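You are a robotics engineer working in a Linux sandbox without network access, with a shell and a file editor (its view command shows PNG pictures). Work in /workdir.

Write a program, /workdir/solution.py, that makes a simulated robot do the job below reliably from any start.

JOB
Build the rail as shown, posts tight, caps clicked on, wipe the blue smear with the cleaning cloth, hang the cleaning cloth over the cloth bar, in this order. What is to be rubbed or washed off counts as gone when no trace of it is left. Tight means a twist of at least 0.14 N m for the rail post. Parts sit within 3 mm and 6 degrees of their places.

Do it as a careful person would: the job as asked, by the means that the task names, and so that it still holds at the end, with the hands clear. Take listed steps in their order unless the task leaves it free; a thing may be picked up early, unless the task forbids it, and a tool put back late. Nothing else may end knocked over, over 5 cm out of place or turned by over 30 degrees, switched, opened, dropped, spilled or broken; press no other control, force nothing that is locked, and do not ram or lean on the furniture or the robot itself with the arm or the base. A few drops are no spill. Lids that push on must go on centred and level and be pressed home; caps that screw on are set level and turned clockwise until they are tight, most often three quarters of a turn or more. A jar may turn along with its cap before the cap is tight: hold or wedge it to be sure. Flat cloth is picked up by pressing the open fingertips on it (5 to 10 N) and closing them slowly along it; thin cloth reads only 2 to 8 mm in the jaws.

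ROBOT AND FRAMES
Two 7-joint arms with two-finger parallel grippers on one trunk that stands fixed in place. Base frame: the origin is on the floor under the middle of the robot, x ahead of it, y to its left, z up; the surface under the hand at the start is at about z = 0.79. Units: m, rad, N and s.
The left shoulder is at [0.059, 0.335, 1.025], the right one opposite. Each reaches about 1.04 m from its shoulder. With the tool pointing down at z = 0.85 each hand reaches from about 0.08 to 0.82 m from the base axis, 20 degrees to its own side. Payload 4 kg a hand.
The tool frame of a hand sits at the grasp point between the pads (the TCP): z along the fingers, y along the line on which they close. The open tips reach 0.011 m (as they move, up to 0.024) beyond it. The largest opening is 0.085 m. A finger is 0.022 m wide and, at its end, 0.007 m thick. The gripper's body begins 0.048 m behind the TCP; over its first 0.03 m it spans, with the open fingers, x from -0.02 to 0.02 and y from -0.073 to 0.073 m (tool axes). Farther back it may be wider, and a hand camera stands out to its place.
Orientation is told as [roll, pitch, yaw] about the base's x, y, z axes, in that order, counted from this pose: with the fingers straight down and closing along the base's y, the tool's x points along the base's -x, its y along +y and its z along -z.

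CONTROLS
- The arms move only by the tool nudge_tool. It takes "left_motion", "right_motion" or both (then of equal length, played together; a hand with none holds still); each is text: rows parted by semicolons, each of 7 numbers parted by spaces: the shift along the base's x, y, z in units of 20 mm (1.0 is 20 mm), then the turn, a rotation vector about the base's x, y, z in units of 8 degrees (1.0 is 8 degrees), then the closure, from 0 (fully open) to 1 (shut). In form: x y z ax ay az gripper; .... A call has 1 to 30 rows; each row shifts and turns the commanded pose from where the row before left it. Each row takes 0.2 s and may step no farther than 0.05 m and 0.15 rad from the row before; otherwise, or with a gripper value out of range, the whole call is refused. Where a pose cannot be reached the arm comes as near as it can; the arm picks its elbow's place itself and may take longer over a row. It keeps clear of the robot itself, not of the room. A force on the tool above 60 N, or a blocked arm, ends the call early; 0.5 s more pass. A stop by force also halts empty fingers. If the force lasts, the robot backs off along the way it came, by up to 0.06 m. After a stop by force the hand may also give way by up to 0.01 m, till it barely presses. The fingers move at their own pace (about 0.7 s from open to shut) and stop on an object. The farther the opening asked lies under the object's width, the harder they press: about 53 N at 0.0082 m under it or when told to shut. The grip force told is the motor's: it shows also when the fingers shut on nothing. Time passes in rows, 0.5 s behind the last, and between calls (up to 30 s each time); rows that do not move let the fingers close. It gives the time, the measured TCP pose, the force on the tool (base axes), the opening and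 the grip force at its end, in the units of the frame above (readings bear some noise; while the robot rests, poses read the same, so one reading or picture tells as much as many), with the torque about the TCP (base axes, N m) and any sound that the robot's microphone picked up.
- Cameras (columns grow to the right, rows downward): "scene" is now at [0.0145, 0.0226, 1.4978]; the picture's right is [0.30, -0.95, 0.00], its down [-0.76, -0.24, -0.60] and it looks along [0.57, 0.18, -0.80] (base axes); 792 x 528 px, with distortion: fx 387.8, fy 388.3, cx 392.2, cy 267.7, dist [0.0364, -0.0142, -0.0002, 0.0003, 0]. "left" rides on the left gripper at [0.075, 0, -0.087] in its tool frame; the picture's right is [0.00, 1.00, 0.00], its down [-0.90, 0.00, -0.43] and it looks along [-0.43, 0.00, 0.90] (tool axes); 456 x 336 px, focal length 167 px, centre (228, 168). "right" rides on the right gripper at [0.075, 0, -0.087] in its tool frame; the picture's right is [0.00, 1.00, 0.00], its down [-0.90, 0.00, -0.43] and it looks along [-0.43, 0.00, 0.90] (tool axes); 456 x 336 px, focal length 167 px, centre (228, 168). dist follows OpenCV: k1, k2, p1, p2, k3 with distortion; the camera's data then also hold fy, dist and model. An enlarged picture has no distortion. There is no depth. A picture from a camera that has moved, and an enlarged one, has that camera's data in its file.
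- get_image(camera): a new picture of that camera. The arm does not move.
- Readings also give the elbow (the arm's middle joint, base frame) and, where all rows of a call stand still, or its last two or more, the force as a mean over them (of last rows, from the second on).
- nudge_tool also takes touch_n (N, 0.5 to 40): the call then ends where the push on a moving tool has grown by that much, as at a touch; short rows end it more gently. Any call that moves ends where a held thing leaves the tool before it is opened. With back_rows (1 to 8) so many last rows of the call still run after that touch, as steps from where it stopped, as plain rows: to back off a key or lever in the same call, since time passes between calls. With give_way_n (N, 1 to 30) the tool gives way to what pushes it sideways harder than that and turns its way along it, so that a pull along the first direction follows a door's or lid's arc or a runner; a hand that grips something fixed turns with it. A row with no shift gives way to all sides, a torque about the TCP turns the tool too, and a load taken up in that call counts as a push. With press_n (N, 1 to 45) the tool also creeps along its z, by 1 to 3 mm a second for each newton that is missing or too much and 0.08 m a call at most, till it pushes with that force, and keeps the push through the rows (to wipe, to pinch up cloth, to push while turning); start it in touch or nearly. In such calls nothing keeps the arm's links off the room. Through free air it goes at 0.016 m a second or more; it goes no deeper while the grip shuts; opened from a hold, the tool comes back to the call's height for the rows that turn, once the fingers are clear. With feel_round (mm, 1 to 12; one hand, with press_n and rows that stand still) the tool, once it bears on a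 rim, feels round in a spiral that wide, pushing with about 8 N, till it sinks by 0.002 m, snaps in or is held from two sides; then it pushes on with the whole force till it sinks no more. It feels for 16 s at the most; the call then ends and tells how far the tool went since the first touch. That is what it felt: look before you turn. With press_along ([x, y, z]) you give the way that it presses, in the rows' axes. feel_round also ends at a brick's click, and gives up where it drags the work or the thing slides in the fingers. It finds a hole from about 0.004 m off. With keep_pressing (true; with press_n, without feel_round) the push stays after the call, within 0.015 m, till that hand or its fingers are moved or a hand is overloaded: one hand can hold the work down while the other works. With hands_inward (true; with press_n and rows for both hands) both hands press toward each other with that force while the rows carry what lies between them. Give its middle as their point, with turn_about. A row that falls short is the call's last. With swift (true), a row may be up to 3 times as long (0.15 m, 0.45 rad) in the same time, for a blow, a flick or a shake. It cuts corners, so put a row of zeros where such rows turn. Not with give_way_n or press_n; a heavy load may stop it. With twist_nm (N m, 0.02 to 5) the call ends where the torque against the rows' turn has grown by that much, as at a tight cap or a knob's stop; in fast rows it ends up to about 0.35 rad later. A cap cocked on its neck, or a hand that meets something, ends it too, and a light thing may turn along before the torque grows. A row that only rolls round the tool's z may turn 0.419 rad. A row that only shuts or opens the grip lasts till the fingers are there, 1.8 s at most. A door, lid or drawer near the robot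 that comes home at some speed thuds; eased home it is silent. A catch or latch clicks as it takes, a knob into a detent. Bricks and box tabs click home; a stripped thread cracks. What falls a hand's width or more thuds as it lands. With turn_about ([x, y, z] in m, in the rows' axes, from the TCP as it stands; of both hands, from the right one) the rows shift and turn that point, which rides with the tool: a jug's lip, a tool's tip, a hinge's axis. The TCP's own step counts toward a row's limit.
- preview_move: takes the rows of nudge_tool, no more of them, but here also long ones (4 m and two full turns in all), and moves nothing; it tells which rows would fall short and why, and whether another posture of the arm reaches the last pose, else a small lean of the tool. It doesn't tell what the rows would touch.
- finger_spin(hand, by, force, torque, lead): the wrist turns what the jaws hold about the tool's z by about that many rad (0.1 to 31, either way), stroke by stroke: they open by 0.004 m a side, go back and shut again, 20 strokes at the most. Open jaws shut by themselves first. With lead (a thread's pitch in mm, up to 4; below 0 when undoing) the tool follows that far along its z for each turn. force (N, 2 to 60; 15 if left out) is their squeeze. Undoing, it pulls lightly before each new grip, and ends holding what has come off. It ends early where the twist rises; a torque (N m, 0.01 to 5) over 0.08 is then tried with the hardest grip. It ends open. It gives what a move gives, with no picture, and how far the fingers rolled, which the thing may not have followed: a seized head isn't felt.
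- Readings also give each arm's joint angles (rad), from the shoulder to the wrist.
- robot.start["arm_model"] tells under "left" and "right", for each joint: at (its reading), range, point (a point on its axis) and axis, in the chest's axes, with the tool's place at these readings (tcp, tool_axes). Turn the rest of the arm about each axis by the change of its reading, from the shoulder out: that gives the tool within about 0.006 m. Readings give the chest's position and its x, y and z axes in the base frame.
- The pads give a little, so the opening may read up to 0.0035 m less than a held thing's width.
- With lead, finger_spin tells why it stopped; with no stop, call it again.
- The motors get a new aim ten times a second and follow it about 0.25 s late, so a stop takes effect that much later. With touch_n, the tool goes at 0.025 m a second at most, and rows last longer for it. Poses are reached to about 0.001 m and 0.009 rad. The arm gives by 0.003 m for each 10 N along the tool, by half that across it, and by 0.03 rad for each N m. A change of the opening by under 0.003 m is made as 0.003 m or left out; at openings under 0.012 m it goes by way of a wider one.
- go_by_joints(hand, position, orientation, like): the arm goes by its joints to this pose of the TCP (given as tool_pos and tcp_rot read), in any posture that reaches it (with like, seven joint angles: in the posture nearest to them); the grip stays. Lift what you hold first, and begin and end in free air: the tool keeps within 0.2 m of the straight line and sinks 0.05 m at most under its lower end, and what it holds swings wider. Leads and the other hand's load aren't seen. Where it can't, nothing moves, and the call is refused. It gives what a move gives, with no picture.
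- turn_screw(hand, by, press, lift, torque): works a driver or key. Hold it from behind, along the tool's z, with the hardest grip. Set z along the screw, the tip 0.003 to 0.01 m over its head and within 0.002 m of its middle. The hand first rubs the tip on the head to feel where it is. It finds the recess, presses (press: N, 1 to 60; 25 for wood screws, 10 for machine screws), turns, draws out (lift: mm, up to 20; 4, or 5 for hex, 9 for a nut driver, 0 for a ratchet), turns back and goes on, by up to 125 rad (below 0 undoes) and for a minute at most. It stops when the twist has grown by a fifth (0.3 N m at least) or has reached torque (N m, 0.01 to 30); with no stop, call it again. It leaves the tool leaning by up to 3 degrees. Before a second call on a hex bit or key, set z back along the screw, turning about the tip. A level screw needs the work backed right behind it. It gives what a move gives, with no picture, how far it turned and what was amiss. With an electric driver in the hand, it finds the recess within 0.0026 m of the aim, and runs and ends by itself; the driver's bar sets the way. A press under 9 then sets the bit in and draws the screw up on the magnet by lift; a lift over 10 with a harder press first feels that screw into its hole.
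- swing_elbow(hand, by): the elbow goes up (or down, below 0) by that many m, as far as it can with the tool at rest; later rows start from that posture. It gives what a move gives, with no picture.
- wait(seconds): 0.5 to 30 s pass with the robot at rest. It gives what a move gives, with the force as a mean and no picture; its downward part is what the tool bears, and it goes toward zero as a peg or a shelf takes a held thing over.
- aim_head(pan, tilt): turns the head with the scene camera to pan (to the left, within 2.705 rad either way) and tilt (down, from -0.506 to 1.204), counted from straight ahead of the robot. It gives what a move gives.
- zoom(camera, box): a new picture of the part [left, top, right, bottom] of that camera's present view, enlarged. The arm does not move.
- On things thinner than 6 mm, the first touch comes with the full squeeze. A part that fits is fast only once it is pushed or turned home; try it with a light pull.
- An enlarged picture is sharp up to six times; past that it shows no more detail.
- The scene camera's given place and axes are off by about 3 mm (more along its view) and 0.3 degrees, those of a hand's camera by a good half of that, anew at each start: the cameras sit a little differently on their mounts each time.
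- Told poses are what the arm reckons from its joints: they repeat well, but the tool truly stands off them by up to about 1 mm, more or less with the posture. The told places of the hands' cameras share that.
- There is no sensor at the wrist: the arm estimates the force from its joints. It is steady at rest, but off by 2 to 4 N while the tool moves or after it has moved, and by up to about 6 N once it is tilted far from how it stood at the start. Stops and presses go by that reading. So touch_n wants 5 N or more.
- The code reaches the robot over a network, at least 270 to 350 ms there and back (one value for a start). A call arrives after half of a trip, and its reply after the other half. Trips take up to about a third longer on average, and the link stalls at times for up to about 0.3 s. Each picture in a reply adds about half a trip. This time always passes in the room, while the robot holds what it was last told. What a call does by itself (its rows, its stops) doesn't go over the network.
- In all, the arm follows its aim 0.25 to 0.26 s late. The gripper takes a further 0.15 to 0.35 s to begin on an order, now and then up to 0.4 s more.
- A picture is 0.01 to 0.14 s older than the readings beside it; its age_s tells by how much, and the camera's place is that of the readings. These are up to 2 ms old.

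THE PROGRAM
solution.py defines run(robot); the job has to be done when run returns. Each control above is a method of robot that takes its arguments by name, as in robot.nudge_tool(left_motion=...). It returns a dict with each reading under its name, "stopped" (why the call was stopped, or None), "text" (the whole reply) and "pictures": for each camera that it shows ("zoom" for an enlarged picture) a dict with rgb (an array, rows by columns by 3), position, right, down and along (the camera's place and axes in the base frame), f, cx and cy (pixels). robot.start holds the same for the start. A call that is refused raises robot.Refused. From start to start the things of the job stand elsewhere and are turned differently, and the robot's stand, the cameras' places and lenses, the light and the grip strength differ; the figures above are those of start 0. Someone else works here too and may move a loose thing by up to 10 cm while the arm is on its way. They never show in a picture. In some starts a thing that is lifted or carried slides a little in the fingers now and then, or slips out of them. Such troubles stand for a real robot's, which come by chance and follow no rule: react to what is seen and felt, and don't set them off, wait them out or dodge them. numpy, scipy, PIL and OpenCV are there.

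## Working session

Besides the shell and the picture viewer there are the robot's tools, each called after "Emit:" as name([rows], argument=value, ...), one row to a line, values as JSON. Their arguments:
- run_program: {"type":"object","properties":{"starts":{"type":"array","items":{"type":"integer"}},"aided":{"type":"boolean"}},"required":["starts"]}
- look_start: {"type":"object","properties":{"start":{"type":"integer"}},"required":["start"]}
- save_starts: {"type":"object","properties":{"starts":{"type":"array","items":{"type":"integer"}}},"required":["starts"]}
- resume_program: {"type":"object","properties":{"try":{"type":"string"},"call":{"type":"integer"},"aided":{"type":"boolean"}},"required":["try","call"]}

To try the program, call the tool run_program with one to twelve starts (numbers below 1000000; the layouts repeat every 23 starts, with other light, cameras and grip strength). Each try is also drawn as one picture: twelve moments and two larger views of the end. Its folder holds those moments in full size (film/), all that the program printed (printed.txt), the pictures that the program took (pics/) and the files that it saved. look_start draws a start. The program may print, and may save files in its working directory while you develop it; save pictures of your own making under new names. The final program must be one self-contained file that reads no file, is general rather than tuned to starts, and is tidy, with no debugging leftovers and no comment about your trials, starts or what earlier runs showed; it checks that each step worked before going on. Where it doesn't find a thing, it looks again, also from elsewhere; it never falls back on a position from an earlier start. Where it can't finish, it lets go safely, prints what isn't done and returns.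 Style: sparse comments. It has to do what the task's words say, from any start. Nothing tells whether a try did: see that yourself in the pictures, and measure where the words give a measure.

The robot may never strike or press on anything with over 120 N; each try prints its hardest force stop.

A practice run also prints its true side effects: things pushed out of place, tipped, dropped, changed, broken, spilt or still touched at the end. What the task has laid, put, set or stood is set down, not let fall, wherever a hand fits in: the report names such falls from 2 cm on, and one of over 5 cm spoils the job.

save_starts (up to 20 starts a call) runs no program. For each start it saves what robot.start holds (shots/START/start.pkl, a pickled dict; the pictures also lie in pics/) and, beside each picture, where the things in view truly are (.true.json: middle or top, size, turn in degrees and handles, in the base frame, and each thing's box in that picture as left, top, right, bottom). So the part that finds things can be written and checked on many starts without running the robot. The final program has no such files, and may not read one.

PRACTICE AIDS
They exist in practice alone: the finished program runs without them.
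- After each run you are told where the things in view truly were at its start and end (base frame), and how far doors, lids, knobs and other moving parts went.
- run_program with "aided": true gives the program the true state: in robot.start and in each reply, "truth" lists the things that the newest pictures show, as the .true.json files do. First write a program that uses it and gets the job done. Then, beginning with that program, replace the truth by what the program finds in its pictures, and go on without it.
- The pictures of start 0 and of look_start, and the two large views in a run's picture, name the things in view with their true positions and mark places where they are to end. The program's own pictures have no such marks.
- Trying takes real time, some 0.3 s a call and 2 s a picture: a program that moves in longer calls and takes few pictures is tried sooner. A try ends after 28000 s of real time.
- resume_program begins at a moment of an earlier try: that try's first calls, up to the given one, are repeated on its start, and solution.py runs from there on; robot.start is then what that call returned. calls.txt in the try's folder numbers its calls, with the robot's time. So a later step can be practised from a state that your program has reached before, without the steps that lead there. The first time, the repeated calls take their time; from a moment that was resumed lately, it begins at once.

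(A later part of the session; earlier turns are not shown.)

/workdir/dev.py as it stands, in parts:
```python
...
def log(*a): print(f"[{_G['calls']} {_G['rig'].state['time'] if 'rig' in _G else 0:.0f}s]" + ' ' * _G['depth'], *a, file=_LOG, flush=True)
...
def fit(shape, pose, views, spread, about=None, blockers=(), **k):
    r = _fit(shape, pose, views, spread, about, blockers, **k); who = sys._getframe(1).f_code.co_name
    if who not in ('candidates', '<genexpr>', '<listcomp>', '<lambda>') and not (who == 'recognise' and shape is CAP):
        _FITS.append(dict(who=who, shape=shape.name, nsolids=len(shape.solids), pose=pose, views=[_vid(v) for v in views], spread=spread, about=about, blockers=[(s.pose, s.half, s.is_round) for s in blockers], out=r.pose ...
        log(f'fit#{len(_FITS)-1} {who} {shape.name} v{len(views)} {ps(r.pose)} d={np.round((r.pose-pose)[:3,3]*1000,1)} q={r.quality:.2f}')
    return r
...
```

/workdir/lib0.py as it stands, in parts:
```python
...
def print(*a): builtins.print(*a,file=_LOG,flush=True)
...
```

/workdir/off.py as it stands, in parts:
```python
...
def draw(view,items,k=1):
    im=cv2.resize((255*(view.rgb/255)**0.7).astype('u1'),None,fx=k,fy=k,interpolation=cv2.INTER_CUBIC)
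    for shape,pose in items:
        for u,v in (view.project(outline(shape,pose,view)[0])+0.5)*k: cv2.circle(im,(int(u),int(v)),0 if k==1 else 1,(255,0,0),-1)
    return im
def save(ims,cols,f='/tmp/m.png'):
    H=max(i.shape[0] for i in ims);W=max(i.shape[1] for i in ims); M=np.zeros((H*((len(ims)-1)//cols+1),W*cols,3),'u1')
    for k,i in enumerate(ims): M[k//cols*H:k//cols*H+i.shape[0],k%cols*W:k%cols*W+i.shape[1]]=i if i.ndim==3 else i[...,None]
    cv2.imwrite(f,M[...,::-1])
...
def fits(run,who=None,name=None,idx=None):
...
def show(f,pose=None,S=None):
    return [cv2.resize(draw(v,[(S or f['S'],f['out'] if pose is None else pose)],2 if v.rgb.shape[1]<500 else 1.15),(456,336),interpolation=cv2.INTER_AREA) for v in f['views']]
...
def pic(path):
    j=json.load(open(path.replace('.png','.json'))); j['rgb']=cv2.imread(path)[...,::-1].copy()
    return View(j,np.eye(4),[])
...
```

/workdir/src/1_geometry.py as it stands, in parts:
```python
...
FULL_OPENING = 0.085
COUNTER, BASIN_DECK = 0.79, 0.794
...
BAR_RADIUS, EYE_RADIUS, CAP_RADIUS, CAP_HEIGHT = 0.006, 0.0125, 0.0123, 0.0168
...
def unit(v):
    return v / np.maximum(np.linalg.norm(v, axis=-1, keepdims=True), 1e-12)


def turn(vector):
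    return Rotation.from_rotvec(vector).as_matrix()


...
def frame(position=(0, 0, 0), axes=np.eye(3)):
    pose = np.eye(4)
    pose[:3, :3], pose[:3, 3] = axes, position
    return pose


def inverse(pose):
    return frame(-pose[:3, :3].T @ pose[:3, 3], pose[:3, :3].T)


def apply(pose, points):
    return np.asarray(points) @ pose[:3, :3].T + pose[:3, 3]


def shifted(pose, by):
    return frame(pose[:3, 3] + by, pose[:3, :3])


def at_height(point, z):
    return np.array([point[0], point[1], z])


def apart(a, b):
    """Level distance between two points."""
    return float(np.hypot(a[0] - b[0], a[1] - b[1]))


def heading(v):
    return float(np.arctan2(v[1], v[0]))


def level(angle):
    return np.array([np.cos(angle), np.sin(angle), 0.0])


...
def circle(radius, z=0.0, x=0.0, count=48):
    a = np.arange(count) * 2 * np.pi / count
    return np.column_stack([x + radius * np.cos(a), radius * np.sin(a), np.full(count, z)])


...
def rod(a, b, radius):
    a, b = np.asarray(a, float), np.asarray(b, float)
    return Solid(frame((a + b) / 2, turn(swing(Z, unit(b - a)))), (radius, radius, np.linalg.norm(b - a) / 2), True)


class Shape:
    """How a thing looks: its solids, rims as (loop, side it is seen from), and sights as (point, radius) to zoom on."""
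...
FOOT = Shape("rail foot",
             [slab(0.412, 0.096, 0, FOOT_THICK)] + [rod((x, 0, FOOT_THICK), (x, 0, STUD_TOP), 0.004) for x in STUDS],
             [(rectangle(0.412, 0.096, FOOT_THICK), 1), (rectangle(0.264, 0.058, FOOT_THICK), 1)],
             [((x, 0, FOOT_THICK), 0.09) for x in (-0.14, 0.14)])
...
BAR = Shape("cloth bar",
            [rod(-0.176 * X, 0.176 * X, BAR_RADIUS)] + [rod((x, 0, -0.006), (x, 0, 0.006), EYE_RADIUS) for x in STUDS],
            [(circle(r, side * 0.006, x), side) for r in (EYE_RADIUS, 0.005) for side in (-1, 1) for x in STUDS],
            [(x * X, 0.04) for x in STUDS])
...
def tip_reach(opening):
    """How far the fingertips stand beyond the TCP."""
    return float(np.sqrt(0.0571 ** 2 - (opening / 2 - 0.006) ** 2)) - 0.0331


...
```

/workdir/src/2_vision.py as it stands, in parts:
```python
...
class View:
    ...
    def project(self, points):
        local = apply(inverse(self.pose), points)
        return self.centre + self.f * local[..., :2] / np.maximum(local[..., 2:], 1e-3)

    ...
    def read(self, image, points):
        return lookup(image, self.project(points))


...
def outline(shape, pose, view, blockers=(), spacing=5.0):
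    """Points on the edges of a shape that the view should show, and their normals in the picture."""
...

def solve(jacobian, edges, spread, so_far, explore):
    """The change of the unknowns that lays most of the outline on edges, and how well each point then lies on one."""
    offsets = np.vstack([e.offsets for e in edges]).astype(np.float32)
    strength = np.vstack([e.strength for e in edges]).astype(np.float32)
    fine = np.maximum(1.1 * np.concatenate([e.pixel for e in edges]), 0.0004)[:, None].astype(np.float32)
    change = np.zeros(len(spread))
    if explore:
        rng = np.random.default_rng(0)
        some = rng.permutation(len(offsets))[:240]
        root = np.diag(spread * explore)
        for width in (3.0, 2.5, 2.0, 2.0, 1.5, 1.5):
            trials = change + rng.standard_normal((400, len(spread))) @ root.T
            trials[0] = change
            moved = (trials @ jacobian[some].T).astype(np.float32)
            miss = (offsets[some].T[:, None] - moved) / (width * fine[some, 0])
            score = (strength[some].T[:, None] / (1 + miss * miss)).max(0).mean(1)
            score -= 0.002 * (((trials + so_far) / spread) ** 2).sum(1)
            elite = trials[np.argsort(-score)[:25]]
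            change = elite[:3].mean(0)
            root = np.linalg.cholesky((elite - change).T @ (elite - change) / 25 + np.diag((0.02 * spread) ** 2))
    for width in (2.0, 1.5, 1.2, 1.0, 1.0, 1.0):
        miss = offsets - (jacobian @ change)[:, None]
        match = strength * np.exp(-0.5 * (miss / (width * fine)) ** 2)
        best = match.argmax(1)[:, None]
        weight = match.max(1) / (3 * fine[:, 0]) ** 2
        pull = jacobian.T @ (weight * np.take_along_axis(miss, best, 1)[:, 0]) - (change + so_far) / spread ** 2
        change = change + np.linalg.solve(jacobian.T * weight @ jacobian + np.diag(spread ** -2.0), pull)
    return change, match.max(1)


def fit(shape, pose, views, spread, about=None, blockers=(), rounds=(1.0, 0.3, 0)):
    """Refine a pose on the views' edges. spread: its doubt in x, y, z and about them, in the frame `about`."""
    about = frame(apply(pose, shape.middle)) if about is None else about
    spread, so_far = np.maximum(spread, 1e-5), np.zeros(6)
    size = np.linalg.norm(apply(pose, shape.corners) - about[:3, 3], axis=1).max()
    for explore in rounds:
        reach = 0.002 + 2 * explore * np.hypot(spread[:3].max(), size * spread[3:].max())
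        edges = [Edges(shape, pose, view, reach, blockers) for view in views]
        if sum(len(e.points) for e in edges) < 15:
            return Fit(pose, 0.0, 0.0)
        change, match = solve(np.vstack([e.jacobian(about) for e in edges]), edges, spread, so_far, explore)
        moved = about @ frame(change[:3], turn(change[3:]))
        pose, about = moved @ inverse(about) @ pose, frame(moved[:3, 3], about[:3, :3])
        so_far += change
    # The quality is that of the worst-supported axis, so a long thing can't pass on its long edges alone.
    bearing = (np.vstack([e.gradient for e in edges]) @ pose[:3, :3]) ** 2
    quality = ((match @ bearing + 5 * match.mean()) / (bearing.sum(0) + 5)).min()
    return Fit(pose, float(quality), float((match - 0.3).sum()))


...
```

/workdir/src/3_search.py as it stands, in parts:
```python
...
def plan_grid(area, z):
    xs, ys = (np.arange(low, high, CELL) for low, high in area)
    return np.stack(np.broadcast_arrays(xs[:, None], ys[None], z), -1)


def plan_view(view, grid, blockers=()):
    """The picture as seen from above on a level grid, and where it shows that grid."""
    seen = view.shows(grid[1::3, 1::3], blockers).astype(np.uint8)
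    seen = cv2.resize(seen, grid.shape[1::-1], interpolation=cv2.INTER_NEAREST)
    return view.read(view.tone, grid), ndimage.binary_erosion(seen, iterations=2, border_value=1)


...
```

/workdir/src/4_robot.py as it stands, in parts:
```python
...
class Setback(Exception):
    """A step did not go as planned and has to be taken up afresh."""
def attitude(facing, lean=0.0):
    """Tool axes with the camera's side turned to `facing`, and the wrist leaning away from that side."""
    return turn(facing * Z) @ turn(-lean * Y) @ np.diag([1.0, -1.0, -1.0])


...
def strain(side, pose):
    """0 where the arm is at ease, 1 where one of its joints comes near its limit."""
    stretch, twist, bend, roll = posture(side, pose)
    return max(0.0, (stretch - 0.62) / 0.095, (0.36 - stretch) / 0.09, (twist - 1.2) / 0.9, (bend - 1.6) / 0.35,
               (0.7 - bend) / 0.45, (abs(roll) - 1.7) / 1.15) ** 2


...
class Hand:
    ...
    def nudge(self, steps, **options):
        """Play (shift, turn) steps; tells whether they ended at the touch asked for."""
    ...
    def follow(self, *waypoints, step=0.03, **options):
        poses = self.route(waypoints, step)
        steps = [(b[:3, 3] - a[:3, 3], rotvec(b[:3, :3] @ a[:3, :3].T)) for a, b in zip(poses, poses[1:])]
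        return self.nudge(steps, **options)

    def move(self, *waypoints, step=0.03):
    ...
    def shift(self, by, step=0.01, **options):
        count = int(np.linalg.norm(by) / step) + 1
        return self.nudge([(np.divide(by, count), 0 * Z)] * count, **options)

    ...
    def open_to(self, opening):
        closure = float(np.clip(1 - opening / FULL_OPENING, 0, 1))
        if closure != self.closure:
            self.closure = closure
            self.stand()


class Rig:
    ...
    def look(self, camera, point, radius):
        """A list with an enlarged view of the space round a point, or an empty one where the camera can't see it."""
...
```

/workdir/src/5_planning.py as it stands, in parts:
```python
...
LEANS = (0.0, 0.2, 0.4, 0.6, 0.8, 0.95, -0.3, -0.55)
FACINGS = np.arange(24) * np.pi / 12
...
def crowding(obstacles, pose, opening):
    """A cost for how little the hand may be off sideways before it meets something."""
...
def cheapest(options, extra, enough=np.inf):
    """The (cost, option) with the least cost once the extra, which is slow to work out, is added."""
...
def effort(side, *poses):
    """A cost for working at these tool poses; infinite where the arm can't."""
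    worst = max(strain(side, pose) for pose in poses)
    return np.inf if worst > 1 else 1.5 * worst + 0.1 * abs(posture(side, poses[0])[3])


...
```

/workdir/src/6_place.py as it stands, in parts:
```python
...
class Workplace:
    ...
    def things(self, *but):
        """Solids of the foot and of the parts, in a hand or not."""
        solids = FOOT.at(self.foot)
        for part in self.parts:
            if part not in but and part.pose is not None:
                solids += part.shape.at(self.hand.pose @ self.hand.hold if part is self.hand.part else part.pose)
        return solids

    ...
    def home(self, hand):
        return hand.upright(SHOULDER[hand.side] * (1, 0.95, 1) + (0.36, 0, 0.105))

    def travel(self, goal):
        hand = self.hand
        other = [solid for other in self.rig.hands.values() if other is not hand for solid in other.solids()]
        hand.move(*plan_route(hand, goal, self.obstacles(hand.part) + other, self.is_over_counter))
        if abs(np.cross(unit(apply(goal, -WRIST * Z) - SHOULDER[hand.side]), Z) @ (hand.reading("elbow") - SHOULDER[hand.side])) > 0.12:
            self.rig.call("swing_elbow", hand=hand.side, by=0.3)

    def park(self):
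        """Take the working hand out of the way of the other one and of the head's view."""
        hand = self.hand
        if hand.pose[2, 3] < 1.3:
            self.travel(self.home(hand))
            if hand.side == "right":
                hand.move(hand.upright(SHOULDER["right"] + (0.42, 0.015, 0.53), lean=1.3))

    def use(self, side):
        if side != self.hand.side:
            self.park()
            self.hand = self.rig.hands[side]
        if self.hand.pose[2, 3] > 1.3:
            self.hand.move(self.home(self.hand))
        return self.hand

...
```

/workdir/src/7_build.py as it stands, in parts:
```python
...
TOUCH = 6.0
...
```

```bash
cd /workdir && cat > src/8_cloth.py <<'E'


# ---------------------------------------------------------------- wiping, and hanging up the cloth

BASIN_INSIDE = ((-0.18, 0.11), (-0.33, 0.34))
CLOTH_THICK, CLOTH_HALF = 0.014, 0.15
WIPE_FORCE, WIPE_OPENING, PINCH_OPENING = 10, 0.035, 0.05
WIPE_STROKES = ((-0.012, 0), (-0.012, 0.025), (-0.012, -0.02), (0.012, -0.02), (0.012, 0.025), (0, 0))


def largest_patch(mask, slimming):
    labels = ndimage.label(ndimage.binary_opening(ndimage.binary_fill_holes(mask), iterations=slimming))[0]
    return (labels > 0) & (labels == np.bincount(labels[labels > 0], minlength=1).argmax())


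def cloth_on(views, grid, blockers=()):
    """The points of a grid at which one of the views shows the cloth, known by its check pattern."""
    found = (0.0, np.zeros((0, 3)))
    for view in views:
        image, seen = plan_view(view, grid, blockers)
        light = image.mean(-1) - cv2.GaussianBlur(image.mean(-1), (0, 0), 2)
        pattern = cv2.medianBlur(np.sqrt(np.maximum(cv2.cornerMinEigenVal(light, 5), 0)), 5) * seen
        plain = np.median(pattern[seen]) if seen.any() else np.inf
        checked = cv2.erode(cv2.blur(pattern, (5, 5)), np.ones((17, 17)), borderValue=0).max()
        if checked > max(2.2 * plain, 0.11, found[0]):
            found = (checked, grid[ndimage.binary_erosion(largest_patch(pattern > 0.62 * checked, 6), iterations=2)])
    return found[1]


def blueness(view, grid, blockers=()):
    """How much bluer than its surroundings each point of a grid looks; NaN where it is hidden."""
    image, seen = plan_view(view, grid, blockers)
    blue = cv2.GaussianBlur(2 * np.log(image[..., 2] / image[..., 0]), (0, 0), 1.5)
    return np.where(seen, blue - np.median(blue[seen] if seen.any() else 0), np.nan)


class Cleaner:
    def __init__(self, place):
        self.place, self.rig, self.hand = place, place.rig, place.rig.hands["right"]
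        self.smear = self.cloth = None
        self.wiped = self.hung = False
        self.pinches = 0

    def find_smear(self):
        basin = self.place.basin
        grid = apply(basin, plan_grid(BASIN_INSIDE, BASIN_DECK - COUNTER))
        for y in (None, -0.24, 0.0):
            views = self.rig.look("scene", basin[:3, 3], 0.3) if y is None else self.look_down(apply(basin, (-0.06, y, 0)))
            for view in views:
                points = grid[largest_patch(blueness(view, grid, self.place.things()) > 0.12, 2)]
                if len(points) > 150:
                    return points.mean(0)
        raise Setback("the blue smear is not to be seen")

    def look_down(self, point):
        hand, obstacles = self.place.use("right"), self.place.obstacles()
        poses = [frame(at_height(point - back * X, z), attitude(0, 0.25)) for z in (0.96, 1.07) for back in (0.1, 0.04, 0.16)]
        pose = cheapest(enumerate(poses), lambda pose: crowding(obstacles, pose, FULL_OPENING) + effort("right", pose))[1]
        if pose is None:
            raise Setback("there is no place to look from")
        hand.open_to(WIPE_OPENING)
        self.place.travel(pose)
        return self.rig.look("right", point, 0.16)

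    def cloth_near(self, point, views):
        grid = plan_grid([(middle - 0.2, middle + 0.2) for middle in point[:2]], BASIN_DECK + CLOTH_THICK)
        points = cloth_on(views, grid, self.place.things()[len(FOOT.solids) + 1:])
        if len(points) < 600:
            raise Setback("the cleaning cloth is not where it was")
        return points

    def find_cloth(self):
        """The points that the lying cloth covers: sought by the head's camera, measured by the hand's."""
        place = self.place
        grid = apply(place.basin, plan_grid(((-0.5, 0.12), (-0.4, 0.34)), CLOTH_THICK))
        for _ in range(2):
            views = [view for x in (0, -0.33) for view in self.rig.look("scene", apply(place.basin, x * X), 0.3)]
            points = cloth_on(views, grid)
            if len(points) > 600:
                return self.cloth_near(points.mean(0), self.look_down(points.mean(0) - 0.03 * X))
            place.park()
        raise Setback("the cleaning cloth is not to be found")

    def reach(self, points, opening, facings=(0.0,)):
        """The (cost, tool pose) with the fingertips at the first point, leaning so that they can go to the others too."""
        options, obstacles = [], self.place.obstacles()
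        for facing, lean in itertools.product(facings, (0.1, 0.2, 0.3, 0.4, 0.5)):
            poses = [frame(point, attitude(facing, lean)) @ frame(-tip_reach(opening) * Z) for point in points]
            options.append((effort("right", *poses) + lean + abs(facing), poses))
        cost, poses = cheapest(options, lambda poses: sum(crowding(obstacles, pose, opening) for pose in poses))
        return cost, poses and poses[0]

    def wipe(self):
        """Press on the cloth, rub it to and fro over the smear, slide it off again and look for what is left."""
        if self.smear is None:
            self.smear = self.find_smear()
        hand, start, rest = self.hand, self.find_cloth().mean(0), self.smear + (0.105, -0.015, 0)
        hover = self.reach([at_height(start, 0.855), at_height(self.smear, 0.825)], WIPE_OPENING)[1]
        if hover is None:
            raise Setback("the cleaning cloth is out of reach")
        self.place.travel(hover)
        hand.shift(-0.1 * Z, step=0.005, touch_n=TOUCH + 1)
        spots, steps = [start] + [self.smear + (x, y, 0) for x, y in WIPE_STROKES] + [rest], []
        for a, b in zip(spots, spots[1:]):
            count = int(apart(a, b) / 0.018) + 1
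            steps += [(at_height(b - a, 0) / count, 0 * Z)] * count
        hand.nudge(steps, press_n=WIPE_FORCE)
        hand.shift(0.05 * Z, step=0.025)
        views = self.look_down(self.smear + 0.065 * X)
        self.cloth = self.cloth_near(rest, views)
        grid = plan_grid([(middle - 0.036, middle + 0.036) for middle in self.smear[:2]], BASIN_DECK)
        is_bare = np.linalg.norm(self.cloth - self.smear, axis=1).min() > 0.035
        self.wiped = is_bare and (blueness(views[0], grid)[np.linalg.norm(grid - self.smear, axis=2) < 0.033] < 0.05).all()

    def holds_cloth(self):
        return self.hand.closure == 1 and self.hand.opening > 0.0015

    def take_cloth(self):
        """Pinch the cloth at a corner, that of its fold where it can be reached, and lift it so that it falls open."""
        hand, points, self.cloth = self.hand, self.find_cloth() if self.cloth is None else self.cloth, None
        middle, inset = points.mean(0), 0.017 + 0.01 * min(self.pinches, 3)
        self.pinches += 1
        corners = [points[np.argmax(points @ level(way))] for way in FACINGS[::3]]
        spots = [(-100 * (apart(corner, middle) + (corner - middle) @ (0.3, 0.3, 0)), corner + inset * unit(middle - corner))
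                 for corner in corners]

        def approach(spot):
            return self.reach([at_height(spot, z) for z in (0.84, 0.82, 0.9)], PINCH_OPENING, (0.0, 1.5, -1.5))

        spot = cheapest(spots, lambda spot: approach(spot)[0])[1]
        if spot is None:
            raise Setback("the cleaning cloth is out of reach")
        hover = approach(spot)[1]
        hand.open_to(PINCH_OPENING)
        self.place.travel(shifted(hover, 0.015 * Z))
        hand.shift(-0.16 * Z, step=0.006, touch_n=TOUCH)
        hand.open_to(0)
        hand.follow(shifted(hover, 0.02 * Z))
        if not self.holds_cloth():
            raise Setback("the jaws did not close on the cleaning cloth")
        inward = min(0.0, self.place.basin[0, 3] - 0.06 - hover[0, 3])
        tops = [frame(at_height(hover[:3, 3] + inward * X, 1.1), attitude(heading(hover[:3, 0]), lean)) for lean in LEANS]
        self.place.travel(min(tops, key=lambda top: strain("right", top)))

    def upright_grid(self, y, top):
        """A grid in a plane along the bar, from a height over the foot downward."""
        grid = plan_grid(((-top, 0.0), (-0.17, 0.17)), y)
        return apply(self.place.foot, grid[..., [1, 2, 0]] * (1, 1, -1))

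    def drape(self):
        """Carry the cloth against the bar, so high that only its long flap stays behind, and lower it till it is even."""
        hand, place, bar_z = self.hand, self.place, self.place.bar.seat[2, 3]
        place.track_rail_from_afar()
        side = np.sign(apply(inverse(place.foot), hand.pose[:3, 3])[1])

        def pinch_at(beyond, above, lean=0.1):
            return place.foot @ frame((0, -side * beyond, bar_z + above), attitude(np.pi, lean)) @ frame(-0.02 * Z)

        lean = min((0.1, 0.25, 0.4, 0.55), key=lambda lean: strain("right", pinch_at(-0.08, 0.125, lean)) + lean)
        gap = abs(apply(inverse(place.foot), hand.pose[:3, 3])[1])
        hand.follow(shifted(hand.pose, side * max(0.12 - gap, 0) * place.foot[:3, 1]),
                    pinch_at(-0.12, 0.11, lean + 0.15), pinch_at(-0.07, 0.125, lean), step=0.04)
        place.track_rail_from_afar()
        pinch = apply(inverse(place.foot) @ hand.pose, 0.02 * Z)
        hanging = cloth_on(self.rig.look("scene", hand.pose[:3, 3] - 0.15 * Z, 0.2), self.upright_grid(*pinch[1:]))
        length = pinch[2] + COUNTER - np.percentile(hanging[:, 2], 1) if len(hanging) else 0.0
        span = length - CLOTH_HALF if length > 0.24 else 0.04
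        hand.follow(pinch_at(-0.07, 0.125, lean), pinch_at(0, 0.125, lean), pinch_at(0.06, 0.11), step=0.02)
        hand.follow(pinch_at(0.03, max(0.1, span)), pinch_at(0.75 * span, 0.75 * span), pinch_at(span, 0.01), step=0.012)
        hand.open_to(0.03)
        hand.move(shifted(hand.pose, 0.07 * Z - 0.01 * side * place.foot[:3, 1]), place.home(hand), step=0.04)
        self.hung = self.covers_bar()

    def covers_bar(self):
        """Whether the head's camera shows cloth that hangs from the bar and hides a stretch of it."""
        place, bar_z = self.place, self.place.bar.seat[2, 3]
        views, grid = self.rig.look("scene", apply(place.foot, 0.13 * Z), 0.2), self.upright_grid(0, bar_z + 0.03)
        points = apply(inverse(place.foot), cloth_on(views, grid))
        on_bar = points[np.abs(points[:, 2] - bar_z) < BAR_RADIUS, 0]
        if not len(on_bar) or points[:, 2].min() > bar_z - 0.06:
            return False
        ends = np.percentile(on_bar, (10, 90))
        stretch = Shape(BAR.name, [rod(ends[0] * X, ends[1] * X + 0.001 * X, BAR_RADIUS)], [], [])
        return fit(stretch, place.bar.pose, views, (0, 0.001, 0.001, 0, 0, 0)).evidence < 0.3 * len(outline(stretch, place.bar.pose, views[0])[0])

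    def hang(self):
        if not self.holds_cloth():
            self.take_cloth()
        self.drape()

    def recover(self):
        self.cloth = None
        if not self.holds_cloth():
            self.hand.open_to(WIPE_OPENING)
        self.hand.shift(0.04 * Z * (self.hand.pose[2, 3] < 1.05))
E
cat > t4.py <<'E'
from off import *
foot=frame((0.427, 0.052, COUNTER), turn(np.radians(-82.1) * Z))
class P: pass
c=Cleaner.__new__(Cleaner); c.place=P(); c.place.foot=foot
ims=[]
def over(v,pts):
    im=draw(v,[])
    for u,w in v.project(pts[::3]): cv2.circle(im,(int(u),int(w)),1,(255,0,0),-1)
    return cv2.resize(im,(330,230),interpolation=cv2.INTER_AREA)
for p,back,top in (('019_start0/pics/481',0.07,.325),('019_start0/pics/492',0,.23),('018_start0/pics/483',0,.23),('017_start0/pics/475',0.14,.29),('017_start0/pics/455',0,.23),('019_start0/pics/481',0,.23)):
    v=pic(f'runs/{p}_zoom.png'); t=time.time(); pts=cloth_on([v],c.upright_grid(back,top)); ims.append(over(v,pts))
    st=Shape('',[rod(0*X,0.08*X,BAR_RADIUS)],[],[]); bp=foot@frame(.2*Z); F=fit(st,bp,[v],(0,.003,.003,0,0,0))
    print(p,len(pts),len(pts) and np.percentile(pts[:,2],1).round(3),round(time.time()-t,2),F.quality,F.evidence/len(outline(st,bp,v)[0])+.3)
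for p in ('017_start0/pics/460','017_start0/pics/466','018_start0/pics/473'):
    v=pic(f'runs/{p}_zoom.png'); pts=cloth_on([v],plan_grid(((.55,.95),(-.5,-.1)),.808)); ims.append(over(v,pts)); k=pts[np.argmax(pts@level(np.pi/4))]
    S=np.array([.655,-.285,.794]); grid = plan_grid([(m - 0.036, m + 0.036) for m in S[:2]], BASIN_DECK)
    print(len(pts),pts.mean(0),k+0.017*unit(pts.mean(0)-k),blueness(v, grid)[np.linalg.norm(grid - S, axis=2) < 0.033].max(),np.linalg.norm(pts-S,axis=1).min())
for s in (2,4,9,13,17,19):
    for f in fits(f'016_start{s}',who=('scene','hand')):
        basin=f['basin']; v=f['views'][0]
        if f['who']=='scene': T={t['name']:np.array(t['centre']) for t in f['truth']}
        pts=cloth_on([v],apply(basin, plan_grid(((-0.5, 0.12), (-0.4, 0.34)), CLOTH_THICK+.004))); k=pts[np.argmax(pts@level(np.pi/4))]
        g=apply(basin, plan_grid(BASIN_INSIDE, .004)); sm=g[largest_patch(blueness(v,g)>.12,2)]
        print(s,len(pts),pts.mean(0)-T['cleaning cloth'],k-T['cleaning cloth'],len(sm),sm.mean(0)-T['blue smear'])
        if s in (2,17,4) and f['who']=='hand': ims.append(over(v,pts))
save(ims,4)
E
python3 t4.py
```

```text
019_start0/pics/481 3158 0.963 0.05 0.44045890861698533 0.6925772261075698
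019_start0/pics/492 5922 0.828 0.04 0.24680662810551254 0.2696586990743831
018_start0/pics/483 6659 0.798 0.04 0.22899024600791817 0.23191270902984928
017_start0/pics/475 3647 0.832 0.05 0.3612865984439481 0.7087764877880816
017_start0/pics/455 0 0 0.03 0.5184078873458493 0.8052470332935251
019_start0/pics/481 0 0 0.03 0.44045890861698533 0.6925772261075698
3467 [ 0.7681 -0.3021  0.808 ] [ 0.8035 -0.2407  0.808 ] 0.55035067 0.05312249994117381
3866 [ 0.7659 -0.2966  0.808 ] [ 0.8065 -0.2361  0.808 ] 0.013284348 0.05213444159094842
3858 [ 0.7653 -0.2968  0.808 ] [ 0.8063 -0.2379  0.808 ] 0.008910693 0.05174939613174257
2 3886 [-0.0011 -0.0042 -0.    ] [0.0434 0.0694 0.    ] 538 [-0.0003  0.0007 -0.    ]
2 3453 [ 0.0038 -0.0037 -0.    ] [0.0475 0.0733 0.    ] 556 [ 0.0026 -0.0016 -0.    ]
4 3925 [ 0.0113  0.0004 -0.    ] [0.0667 0.0663 0.    ] 529 [ 0.0102  0.004  -0.    ]
4 3445 [ 0.0019 -0.0011 -0.    ] [0.0547 0.0682 0.    ] 538 [ 0.0021  0.0006 -0.    ]
9 3797 [ 0.0006 -0.0029 -0.    ] [0.053  0.0638 0.    ] 518 [ 0.002   0.0011 -0.    ]
9 3458 [ 0.0039 -0.0052 -0.    ] [0.057  0.0638 0.    ] 529 [ 0.0012 -0.0026 -0.    ]
13 3973 [ 0.0097 -0.0068 -0.    ] [0.0627 0.0603 0.    ] 544 [ 0.0093 -0.0033 -0.    ]
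13 3377 [ 0.0039 -0.0037 -0.    ] [0.0547 0.0622 0.    ] 532 [ 0.0037 -0.0013 -0.    ]
17 3815 [-0.0094 -0.0047 -0.    ] [0.0354 0.0694 0.    ] 541 [-0.0078  0.     -0.    ]
17 3452 [ 0.0043 -0.0049 -0.    ] [0.0494 0.0713 0.    ] 529 [ 0.0019 -0.002  -0.    ]
19 3738 [-0.0078  0.0039 -0.    ] [0.045  0.0678 0.    ] 516 [-0.0058  0.007  -0.    ]
19 3338 [ 0.0021 -0.0029 -0.    ] [0.055  0.0638 0.    ] 515 [ 0.0022 -0.0017 -0.    ]
```

View /tmp/m.png

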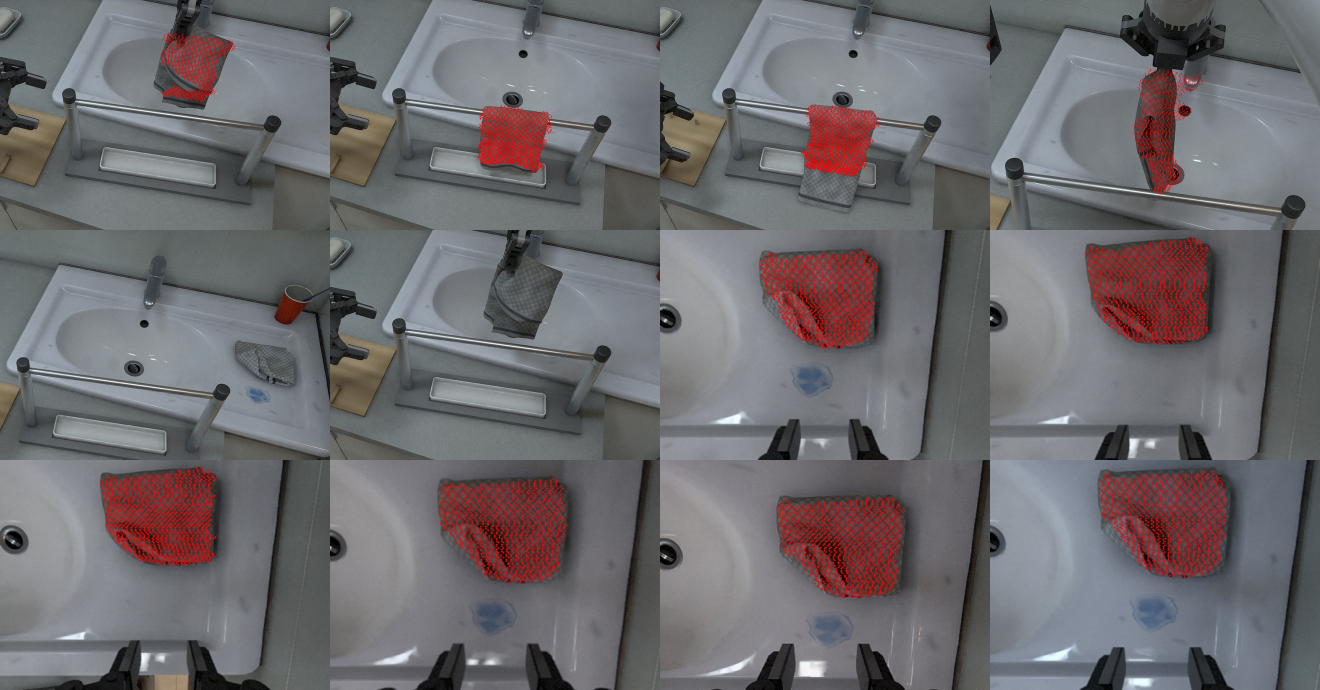

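```bash
cd /workdir && grep -h "fit#" runs/015_start0/log.txt | grep -v "rail foot" | sed 's/^\[[^]]*\] *//' | cut -c1-130 | head -50
```

```text
fit#1 find_flat parts board v2 (399.1 506.8 790.0 yaw -89.9 tilt 0.0) d=[-0.9  4.8  0. ] q=0.44
fit#2 survey parts board v2 (399.8 509.7 790.0 yaw -90.0 tilt 0.0) d=[ 0.6  2.8 -0. ] q=0.49
fit#3 recognise drip tray v6 (393.8 509.5 797.5 yaw -90.0 tilt 0.5) d=[-1.1 -0.7  2.2] q=0.52
fit#4 pick drip tray v4 (394.1 510.0 797.2 yaw -90.1 tilt 0.5) d=[ 0.2  0.5 -0.3] q=0.55
fit#6 measure_hold drip tray v4 (427.8 52.2 825.8 yaw 97.8 tilt 0.7) d=[-0.1 -0.1  1.1] q=0.65
fit#8 measure_hold drip tray v4 (428.0 51.2 809.2 yaw 97.8 tilt 0.1) d=[-0.1 -0.4  0. ] q=0.63
fit#10 measure_hold drip tray v4 (428.0 51.5 797.9 yaw 97.9 tilt 0.5) d=[ 0.3  0.1 -0.4] q=0.63
fit#11 recognise rail post v6 (457.7 369.8 791.6 yaw -89.9 tilt 0.3) d=[ 0.3  2.8 -6.4] q=0.31
fit#12 recognise rail post v6 (448.4 466.1 799.6 yaw 0.0 tilt 0.8) d=[1.2 0.7 1.8] q=0.24
fit#13 recognise rail post v6 (458.2 369.7 797.6 yaw -0.0 tilt 0.0) d=[-0.2 -0.1  0.3] q=0.57
fit#14 pick rail post v2 (457.7 369.7 797.5 yaw -0.0 tilt 0.0) d=[-0.4  0.  -0. ] q=0.62
fit#16 measure_hold rail post v4 (456.7 -132.7 840.2 yaw -52.2 tilt 0.6) d=[ 0.2 -0.2  0.8] q=0.75
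fit#18 measure_hold rail post v4 (452.8 -132.5 823.0 yaw -52.2 tilt 0.3) d=[ 0.9 -0.1  0.7] q=0.69
fit#20 measure_hold rail post v4 (453.4 -133.1 810.2 yaw -52.1 tilt 0.2) d=[-0.  -0.6  0. ] q=0.62
fit#22 height_over_seat rail post v4 (452.4 -132.8 808.7 yaw 0.0 tilt 0.4) d=[-1.6 -0.5 -1.5] q=0.64
fit#24 height_over_seat rail post v4 (452.5 -133.0 804.0 yaw 0.0 tilt 0.2) d=[-1.1 -0.8 -4.7] q=0.66
fit#25 recognise rail post v6 (458.2 439.8 797.9 yaw -89.9 tilt 0.1) d=[ 0.9  2.8 -0.1] q=0.65
fit#26 pick rail post v2 (458.1 439.9 797.8 yaw -89.9 tilt 0.1) d=[-0.1  0.1 -0.1] q=0.59
fit#28 measure_hold rail post v4 (401.1 235.9 841.7 yaw -127.2 tilt 0.3) d=[1.  0.8 1.7] q=0.71
fit#30 measure_hold rail post v4 (402.1 236.2 822.3 yaw -127.0 tilt 0.2) d=[-0.5 -0.3 -1.1] q=0.71
fit#32 measure_hold rail post v4 (401.7 235.7 809.5 yaw -127.0 tilt 0.1) d=[-0.1 -0.3  0. ] q=0.65
fit#34 height_over_seat rail post v4 (401.6 235.8 808.9 yaw 0.0 tilt 0.1) d=[ 0.4  0.1 -0.6] q=0.71
fit#36 height_over_seat rail post v4 (402.0 235.9 803.9 yaw 0.0 tilt 0.1) d=[ 0.6  0.1 -5. ] q=0.69
fit#37 recognise cloth bar v6 (330.2 509.7 813.7 yaw -90.0 tilt 0.4) d=[-1.6 -3.6 12.3] q=0.58
fit#38 pick cloth bar v3 (330.1 509.8 813.8 yaw -90.0 tilt 0.4) d=[-0.1  0.1  0.1] q=0.46
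fit#40 measure_hold cloth bar v3 (428.3 51.7 1034.7 yaw 98.2 tilt 0.6) d=[0.1 0.2 0.1] q=0.84
fit#42 measure_hold cloth bar v3 (427.3 51.9 1017.8 yaw 97.8 tilt 0.3) d=[ 0.  -0.3 -0.4] q=0.82
fit#44 measure_hold cloth bar v3 (427.2 52.5 990.4 yaw 97.8 tilt 0.1) d=[ 0.2 -0.   0.5] q=0.78
fit#45 recognise end cap v3 (482.2 482.4 806.9 yaw -0.0 tilt 0.7) q=0.71
fit#46 pick end cap v1 (482.2 482.8 806.9 yaw -0.0 tilt 0.0) d=[-0.   0.5  0. ] q=0.84
fit#48 measure_hold end cap v1 (453.4 -133.2 1037.8 yaw -127.1 tilt 0.4) d=[ 0.5 -0.1 -0.2] q=0.84
fit#50 measure_hold end cap v1 (453.1 -131.7 1020.0 yaw -127.1 tilt 0.2) d=[-0.1 -0.   0.3] q=0.98
fit#52 measure_hold end cap v1 (452.8 -132.7 1006.8 yaw -127.1 tilt 0.2) d=[ 0.1  0.  -0. ] q=0.98
fit#54 height_over_seat end cap v2 (452.9 -132.8 1006.0 yaw 0.0 tilt 0.1) d=[-0.5 -0.7 -0.8] q=0.70
fit#56 height_over_seat end cap v2 (453.2 -132.7 1004.4 yaw 0.0 tilt 0.0) d=[-0.3 -0.4 -1.6] q=0.72
fit#57 recognise end cap v3 (286.8 538.0 799.8 yaw 0.3 tilt 10.3) q=0.71
fit#58 pick end cap v1 (286.8 538.4 799.8 yaw 0.3 tilt 10.3) d=[-0.   0.4 -0. ] q=0.60
fit#59 recognise end cap v3 (398.9 560.8 807.0 yaw -0.0 tilt 0.5) q=0.81
fit#60 pick end cap v1 (399.2 561.3 807.1 yaw 0.0 tilt 0.0) d=[0.3 0.5 0. ] q=0.89
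fit#62 measure_hold end cap v1 (401.0 236.4 1037.1 yaw -51.6 tilt 0.2) d=[-0.2  0.2  0.1] q=0.82
fit#64 measure_hold end cap v1 (401.2 236.1 1019.4 yaw -51.6 tilt 0.2) d=[-0.2  0.2 -1. ] q=0.82
fit#66 measure_hold end cap v1 (402.5 235.9 1006.0 yaw -51.6 tilt 1.0) d=[ 1.1 -0.2  0.1] q=0.66
fit#68 height_over_seat end cap v2 (401.5 235.9 1006.4 yaw -0.0 tilt 0.1) d=[-0.1  0.1  0.4] q=0.84
fit#70 height_over_seat end cap v2 (401.9 235.9 1005.3 yaw 0.0 tilt 0.0) d=[ 0.5  0.  -1.1] q=0.93
```

```bash
cd /workdir && cp src/2_vision.py old_vision.py && python3 - <<'E'
s=open('src/2_vision.py').read()
a=s.index('def solve('); b=s.index('def fit(shape')
s=s[:a]+'''def descend(changes, widths, jacobian, offsets, strength, spread, so_far):
    """Pull each of several trial changes onto the edges near it; gives them with each point's match."""
    outer = (jacobian[:, :, None] * jacobian[:, None]).reshape(len(jacobian), -1)
    for width in widths:
        miss = offsets[:, None] - (changes @ jacobian.T).astype(np.float32)
        matches = strength[:, None] / (1 + miss * miss / np.float32(3 * width ** 2)) ** 2
        match, share = matches.max(0), matches * matches
        pull = (match * (share * miss).sum(0) / (share.sum(0) + 1e-20)) @ jacobian - 9 * (changes + so_far) / spread ** 2
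        stiffness = (match @ outer).reshape(-1, len(spread), len(spread)) + np.diag(9 / spread ** 2)
        changes = changes + np.linalg.solve(stiffness, pull[..., None])[..., 0]
    return changes, match


def solve(jacobian, edges, spread, so_far, explore):
    """The change of the unknowns that lays most of the outline on edges, and how well each point then lies on one."""
    fine = np.maximum(1.1 * np.concatenate([e.pixel for e in edges]), 0.0004)[:, None]
    offsets = np.ascontiguousarray((np.vstack([e.offsets for e in edges]) / fine).T, np.float32)
    strength = np.ascontiguousarray(np.vstack([e.strength for e in edges]).T, np.float32)
    jacobian, best = jacobian / fine, np.zeros((4, len(spread)))
    rng = np.random.default_rng(len(fine))
    for scale in (1.0, 0.6, 0.3) if explore else ():
        some = np.sort(rng.permutation(len(fine))[:300])
        trials = np.vstack([best, np.repeat(best, 15, 0) + explore * scale * spread * rng.standard_normal((60, len(spread)))])
        trials, match = descend(trials, (4, 3, 2, 1.5, 1.5, 1.2, 1.2), jacobian[some], offsets.take(some, 1),
                                strength.take(some, 1), spread, so_far)
        best = trials[np.argsort(0.002 * (((trials + so_far) / spread) ** 2).sum(1) - match.mean(1))[:4]]
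    best, match = descend(best[:1], (1.5, 1.2, 1, 1, 1, 1), jacobian, offsets, strength, spread, so_far)
    return best[0], match[0]


'''+s[b:]
open('src/2_vision.py','w').write(s)
E
cat > bench.py <<'E'
import sys
from off import *
import off
if len(sys.argv)>1: exec(open(sys.argv[1]).read(),off.__dict__)
from collections import defaultdict
R=defaultdict(list); rng=np.random.default_rng(1)
for run in ('015_start0','015_start4'):
    for f in fits(run,who=('recognise','pick','measure_hold','find_flat')):
        if f['spread'] is None or f['q']<.28 or (f['who']=='measure_hold' and f['i']%3): continue
        S=f['S']; sp=np.array(f['spread']); res=[]; t=time.process_time()
        for k in range(6):
            ab=frame(apply(f['pose'],S.middle)) if f['about'] is None else f['about']
            d=sp*rng.standard_normal(6)*(k>0); p=ab@frame(d[:3],turn(d[3:]))@inverse(ab)@f['pose']
            res.append(off.fit(S,p,f['views'],sp,f['about'],f['blockers']))
        b=max(res,key=lambda r:r.quality); e=[np.abs(apply(r.pose,[x[0] for x in S.sights])-apply(b.pose,[x[0] for x in S.sights])).max() for r in res]
        R[f['who'],S.name]+=[(x,r.quality,b.quality,(time.process_time()-t)/6) for x,r in zip(e,res)]
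for k,v in R.items():
    v=np.array(v); print(k,len(v),'bad',(v[:,0]>.001).sum(),'q',v[:,1].mean().round(2),v[:,1].min().round(2),'best',v[:,2].mean().round(2),v[:,2].min().round(2),'t',v[:,3].mean().round(2))
E
export OMP_NUM_THREADS=1; (python3 bench.py old_vision.py > /tmp/a.txt &  python3 bench.py > /tmp/b.txt; wait); cat /tmp/a.txt; echo; cat /tmp/b.txt
```

```text
('find_flat', 'rail foot') 12 bad 0 q 0.57 0.49 best 0.57 0.49 t 0.13
('find_flat', 'parts board') 12 bad 2 q 0.51 0.43 best 0.51 0.44 t 0.11
('recognise', 'drip tray') 18 bad 4 q 0.43 0.3 best 0.45 0.34 t 0.18
('pick', 'drip tray') 12 bad 1 q 0.51 0.18 best 0.54 0.53 t 0.12
('measure_hold', 'drip tray') 12 bad 3 q 0.62 0.59 best 0.63 0.6 t 0.12
('recognise', 'rail post') 36 bad 12 q 0.43 0.18 best 0.54 0.32 t 0.15
('pick', 'rail post') 24 bad 0 q 0.62 0.58 best 0.64 0.62 t 0.1
('measure_hold', 'rail post') 24 bad 0 q 0.68 0.61 best 0.69 0.64 t 0.11
('recognise', 'cloth bar') 12 bad 5 q 0.41 0.2 best 0.53 0.48 t 0.19
('pick', 'cloth bar') 12 bad 0 q 0.53 0.44 best 0.55 0.48 t 0.11
('measure_hold', 'cloth bar') 12 bad 4 q 0.79 0.71 best 0.82 0.82 t 0.12
('pick', 'end cap') 30 bad 1 q 0.78 0.59 best 0.79 0.61 t 0.04
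('measure_hold', 'end cap') 24 bad 13 q 0.67 0.0 best 0.84 0.78 t 0.02

('find_flat', 'rail foot') 12 bad 0 q 0.56 0.49 best 0.56 0.49 t 0.07
('find_flat', 'parts board') 12 bad 3 q 0.5 0.42 best 0.5 0.43 t 0.05
('recognise', 'drip tray') 18 bad 0 q 0.44 0.32 best 0.44 0.33 t 0.12
('pick', 'drip tray') 12 bad 0 q 0.53 0.51 best 0.53 0.52 t 0.06
('measure_hold', 'drip tray') 12 bad 3 q 0.61 0.57 best 0.62 0.6 t 0.06
('recognise', 'rail post') 36 bad 16 q 0.43 0.18 best 0.54 0.37 t 0.09
('pick', 'rail post') 24 bad 0 q 0.6 0.56 best 0.62 0.6 t 0.04
('measure_hold', 'rail post') 24 bad 0 q 0.67 0.59 best 0.69 0.63 t 0.06
('recognise', 'cloth bar') 12 bad 5 q 0.39 0.17 best 0.52 0.48 t 0.12
('pick', 'cloth bar') 12 bad 0 q 0.53 0.44 best 0.55 0.47 t 0.04
('measure_hold', 'cloth bar') 12 bad 4 q 0.78 0.68 best 0.82 0.82 t 0.06
('pick', 'end cap') 30 bad 1 q 0.77 0.59 best 0.78 0.61 t 0.01
('measure_hold', 'end cap') 24 bad 13 q 0.66 0.0 best 0.82 0.75 t 0.01
```

```bash
cd /workdir && cat > t3.py <<'E'
from off import *
ims=[]
for f in fits('015_start0',idx=(11,48,52,2)): ims+=show(f)
for f in fits('015_start4',who=('measure_hold',),name=('end cap',)): 
    if len(ims)<12: ims+=show(f)
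save([cv2.resize(i,(380,280),interpolation=cv2.INTER_AREA) for i in ims],4)
E
python3 t3.py
```

```text
(no output)
```

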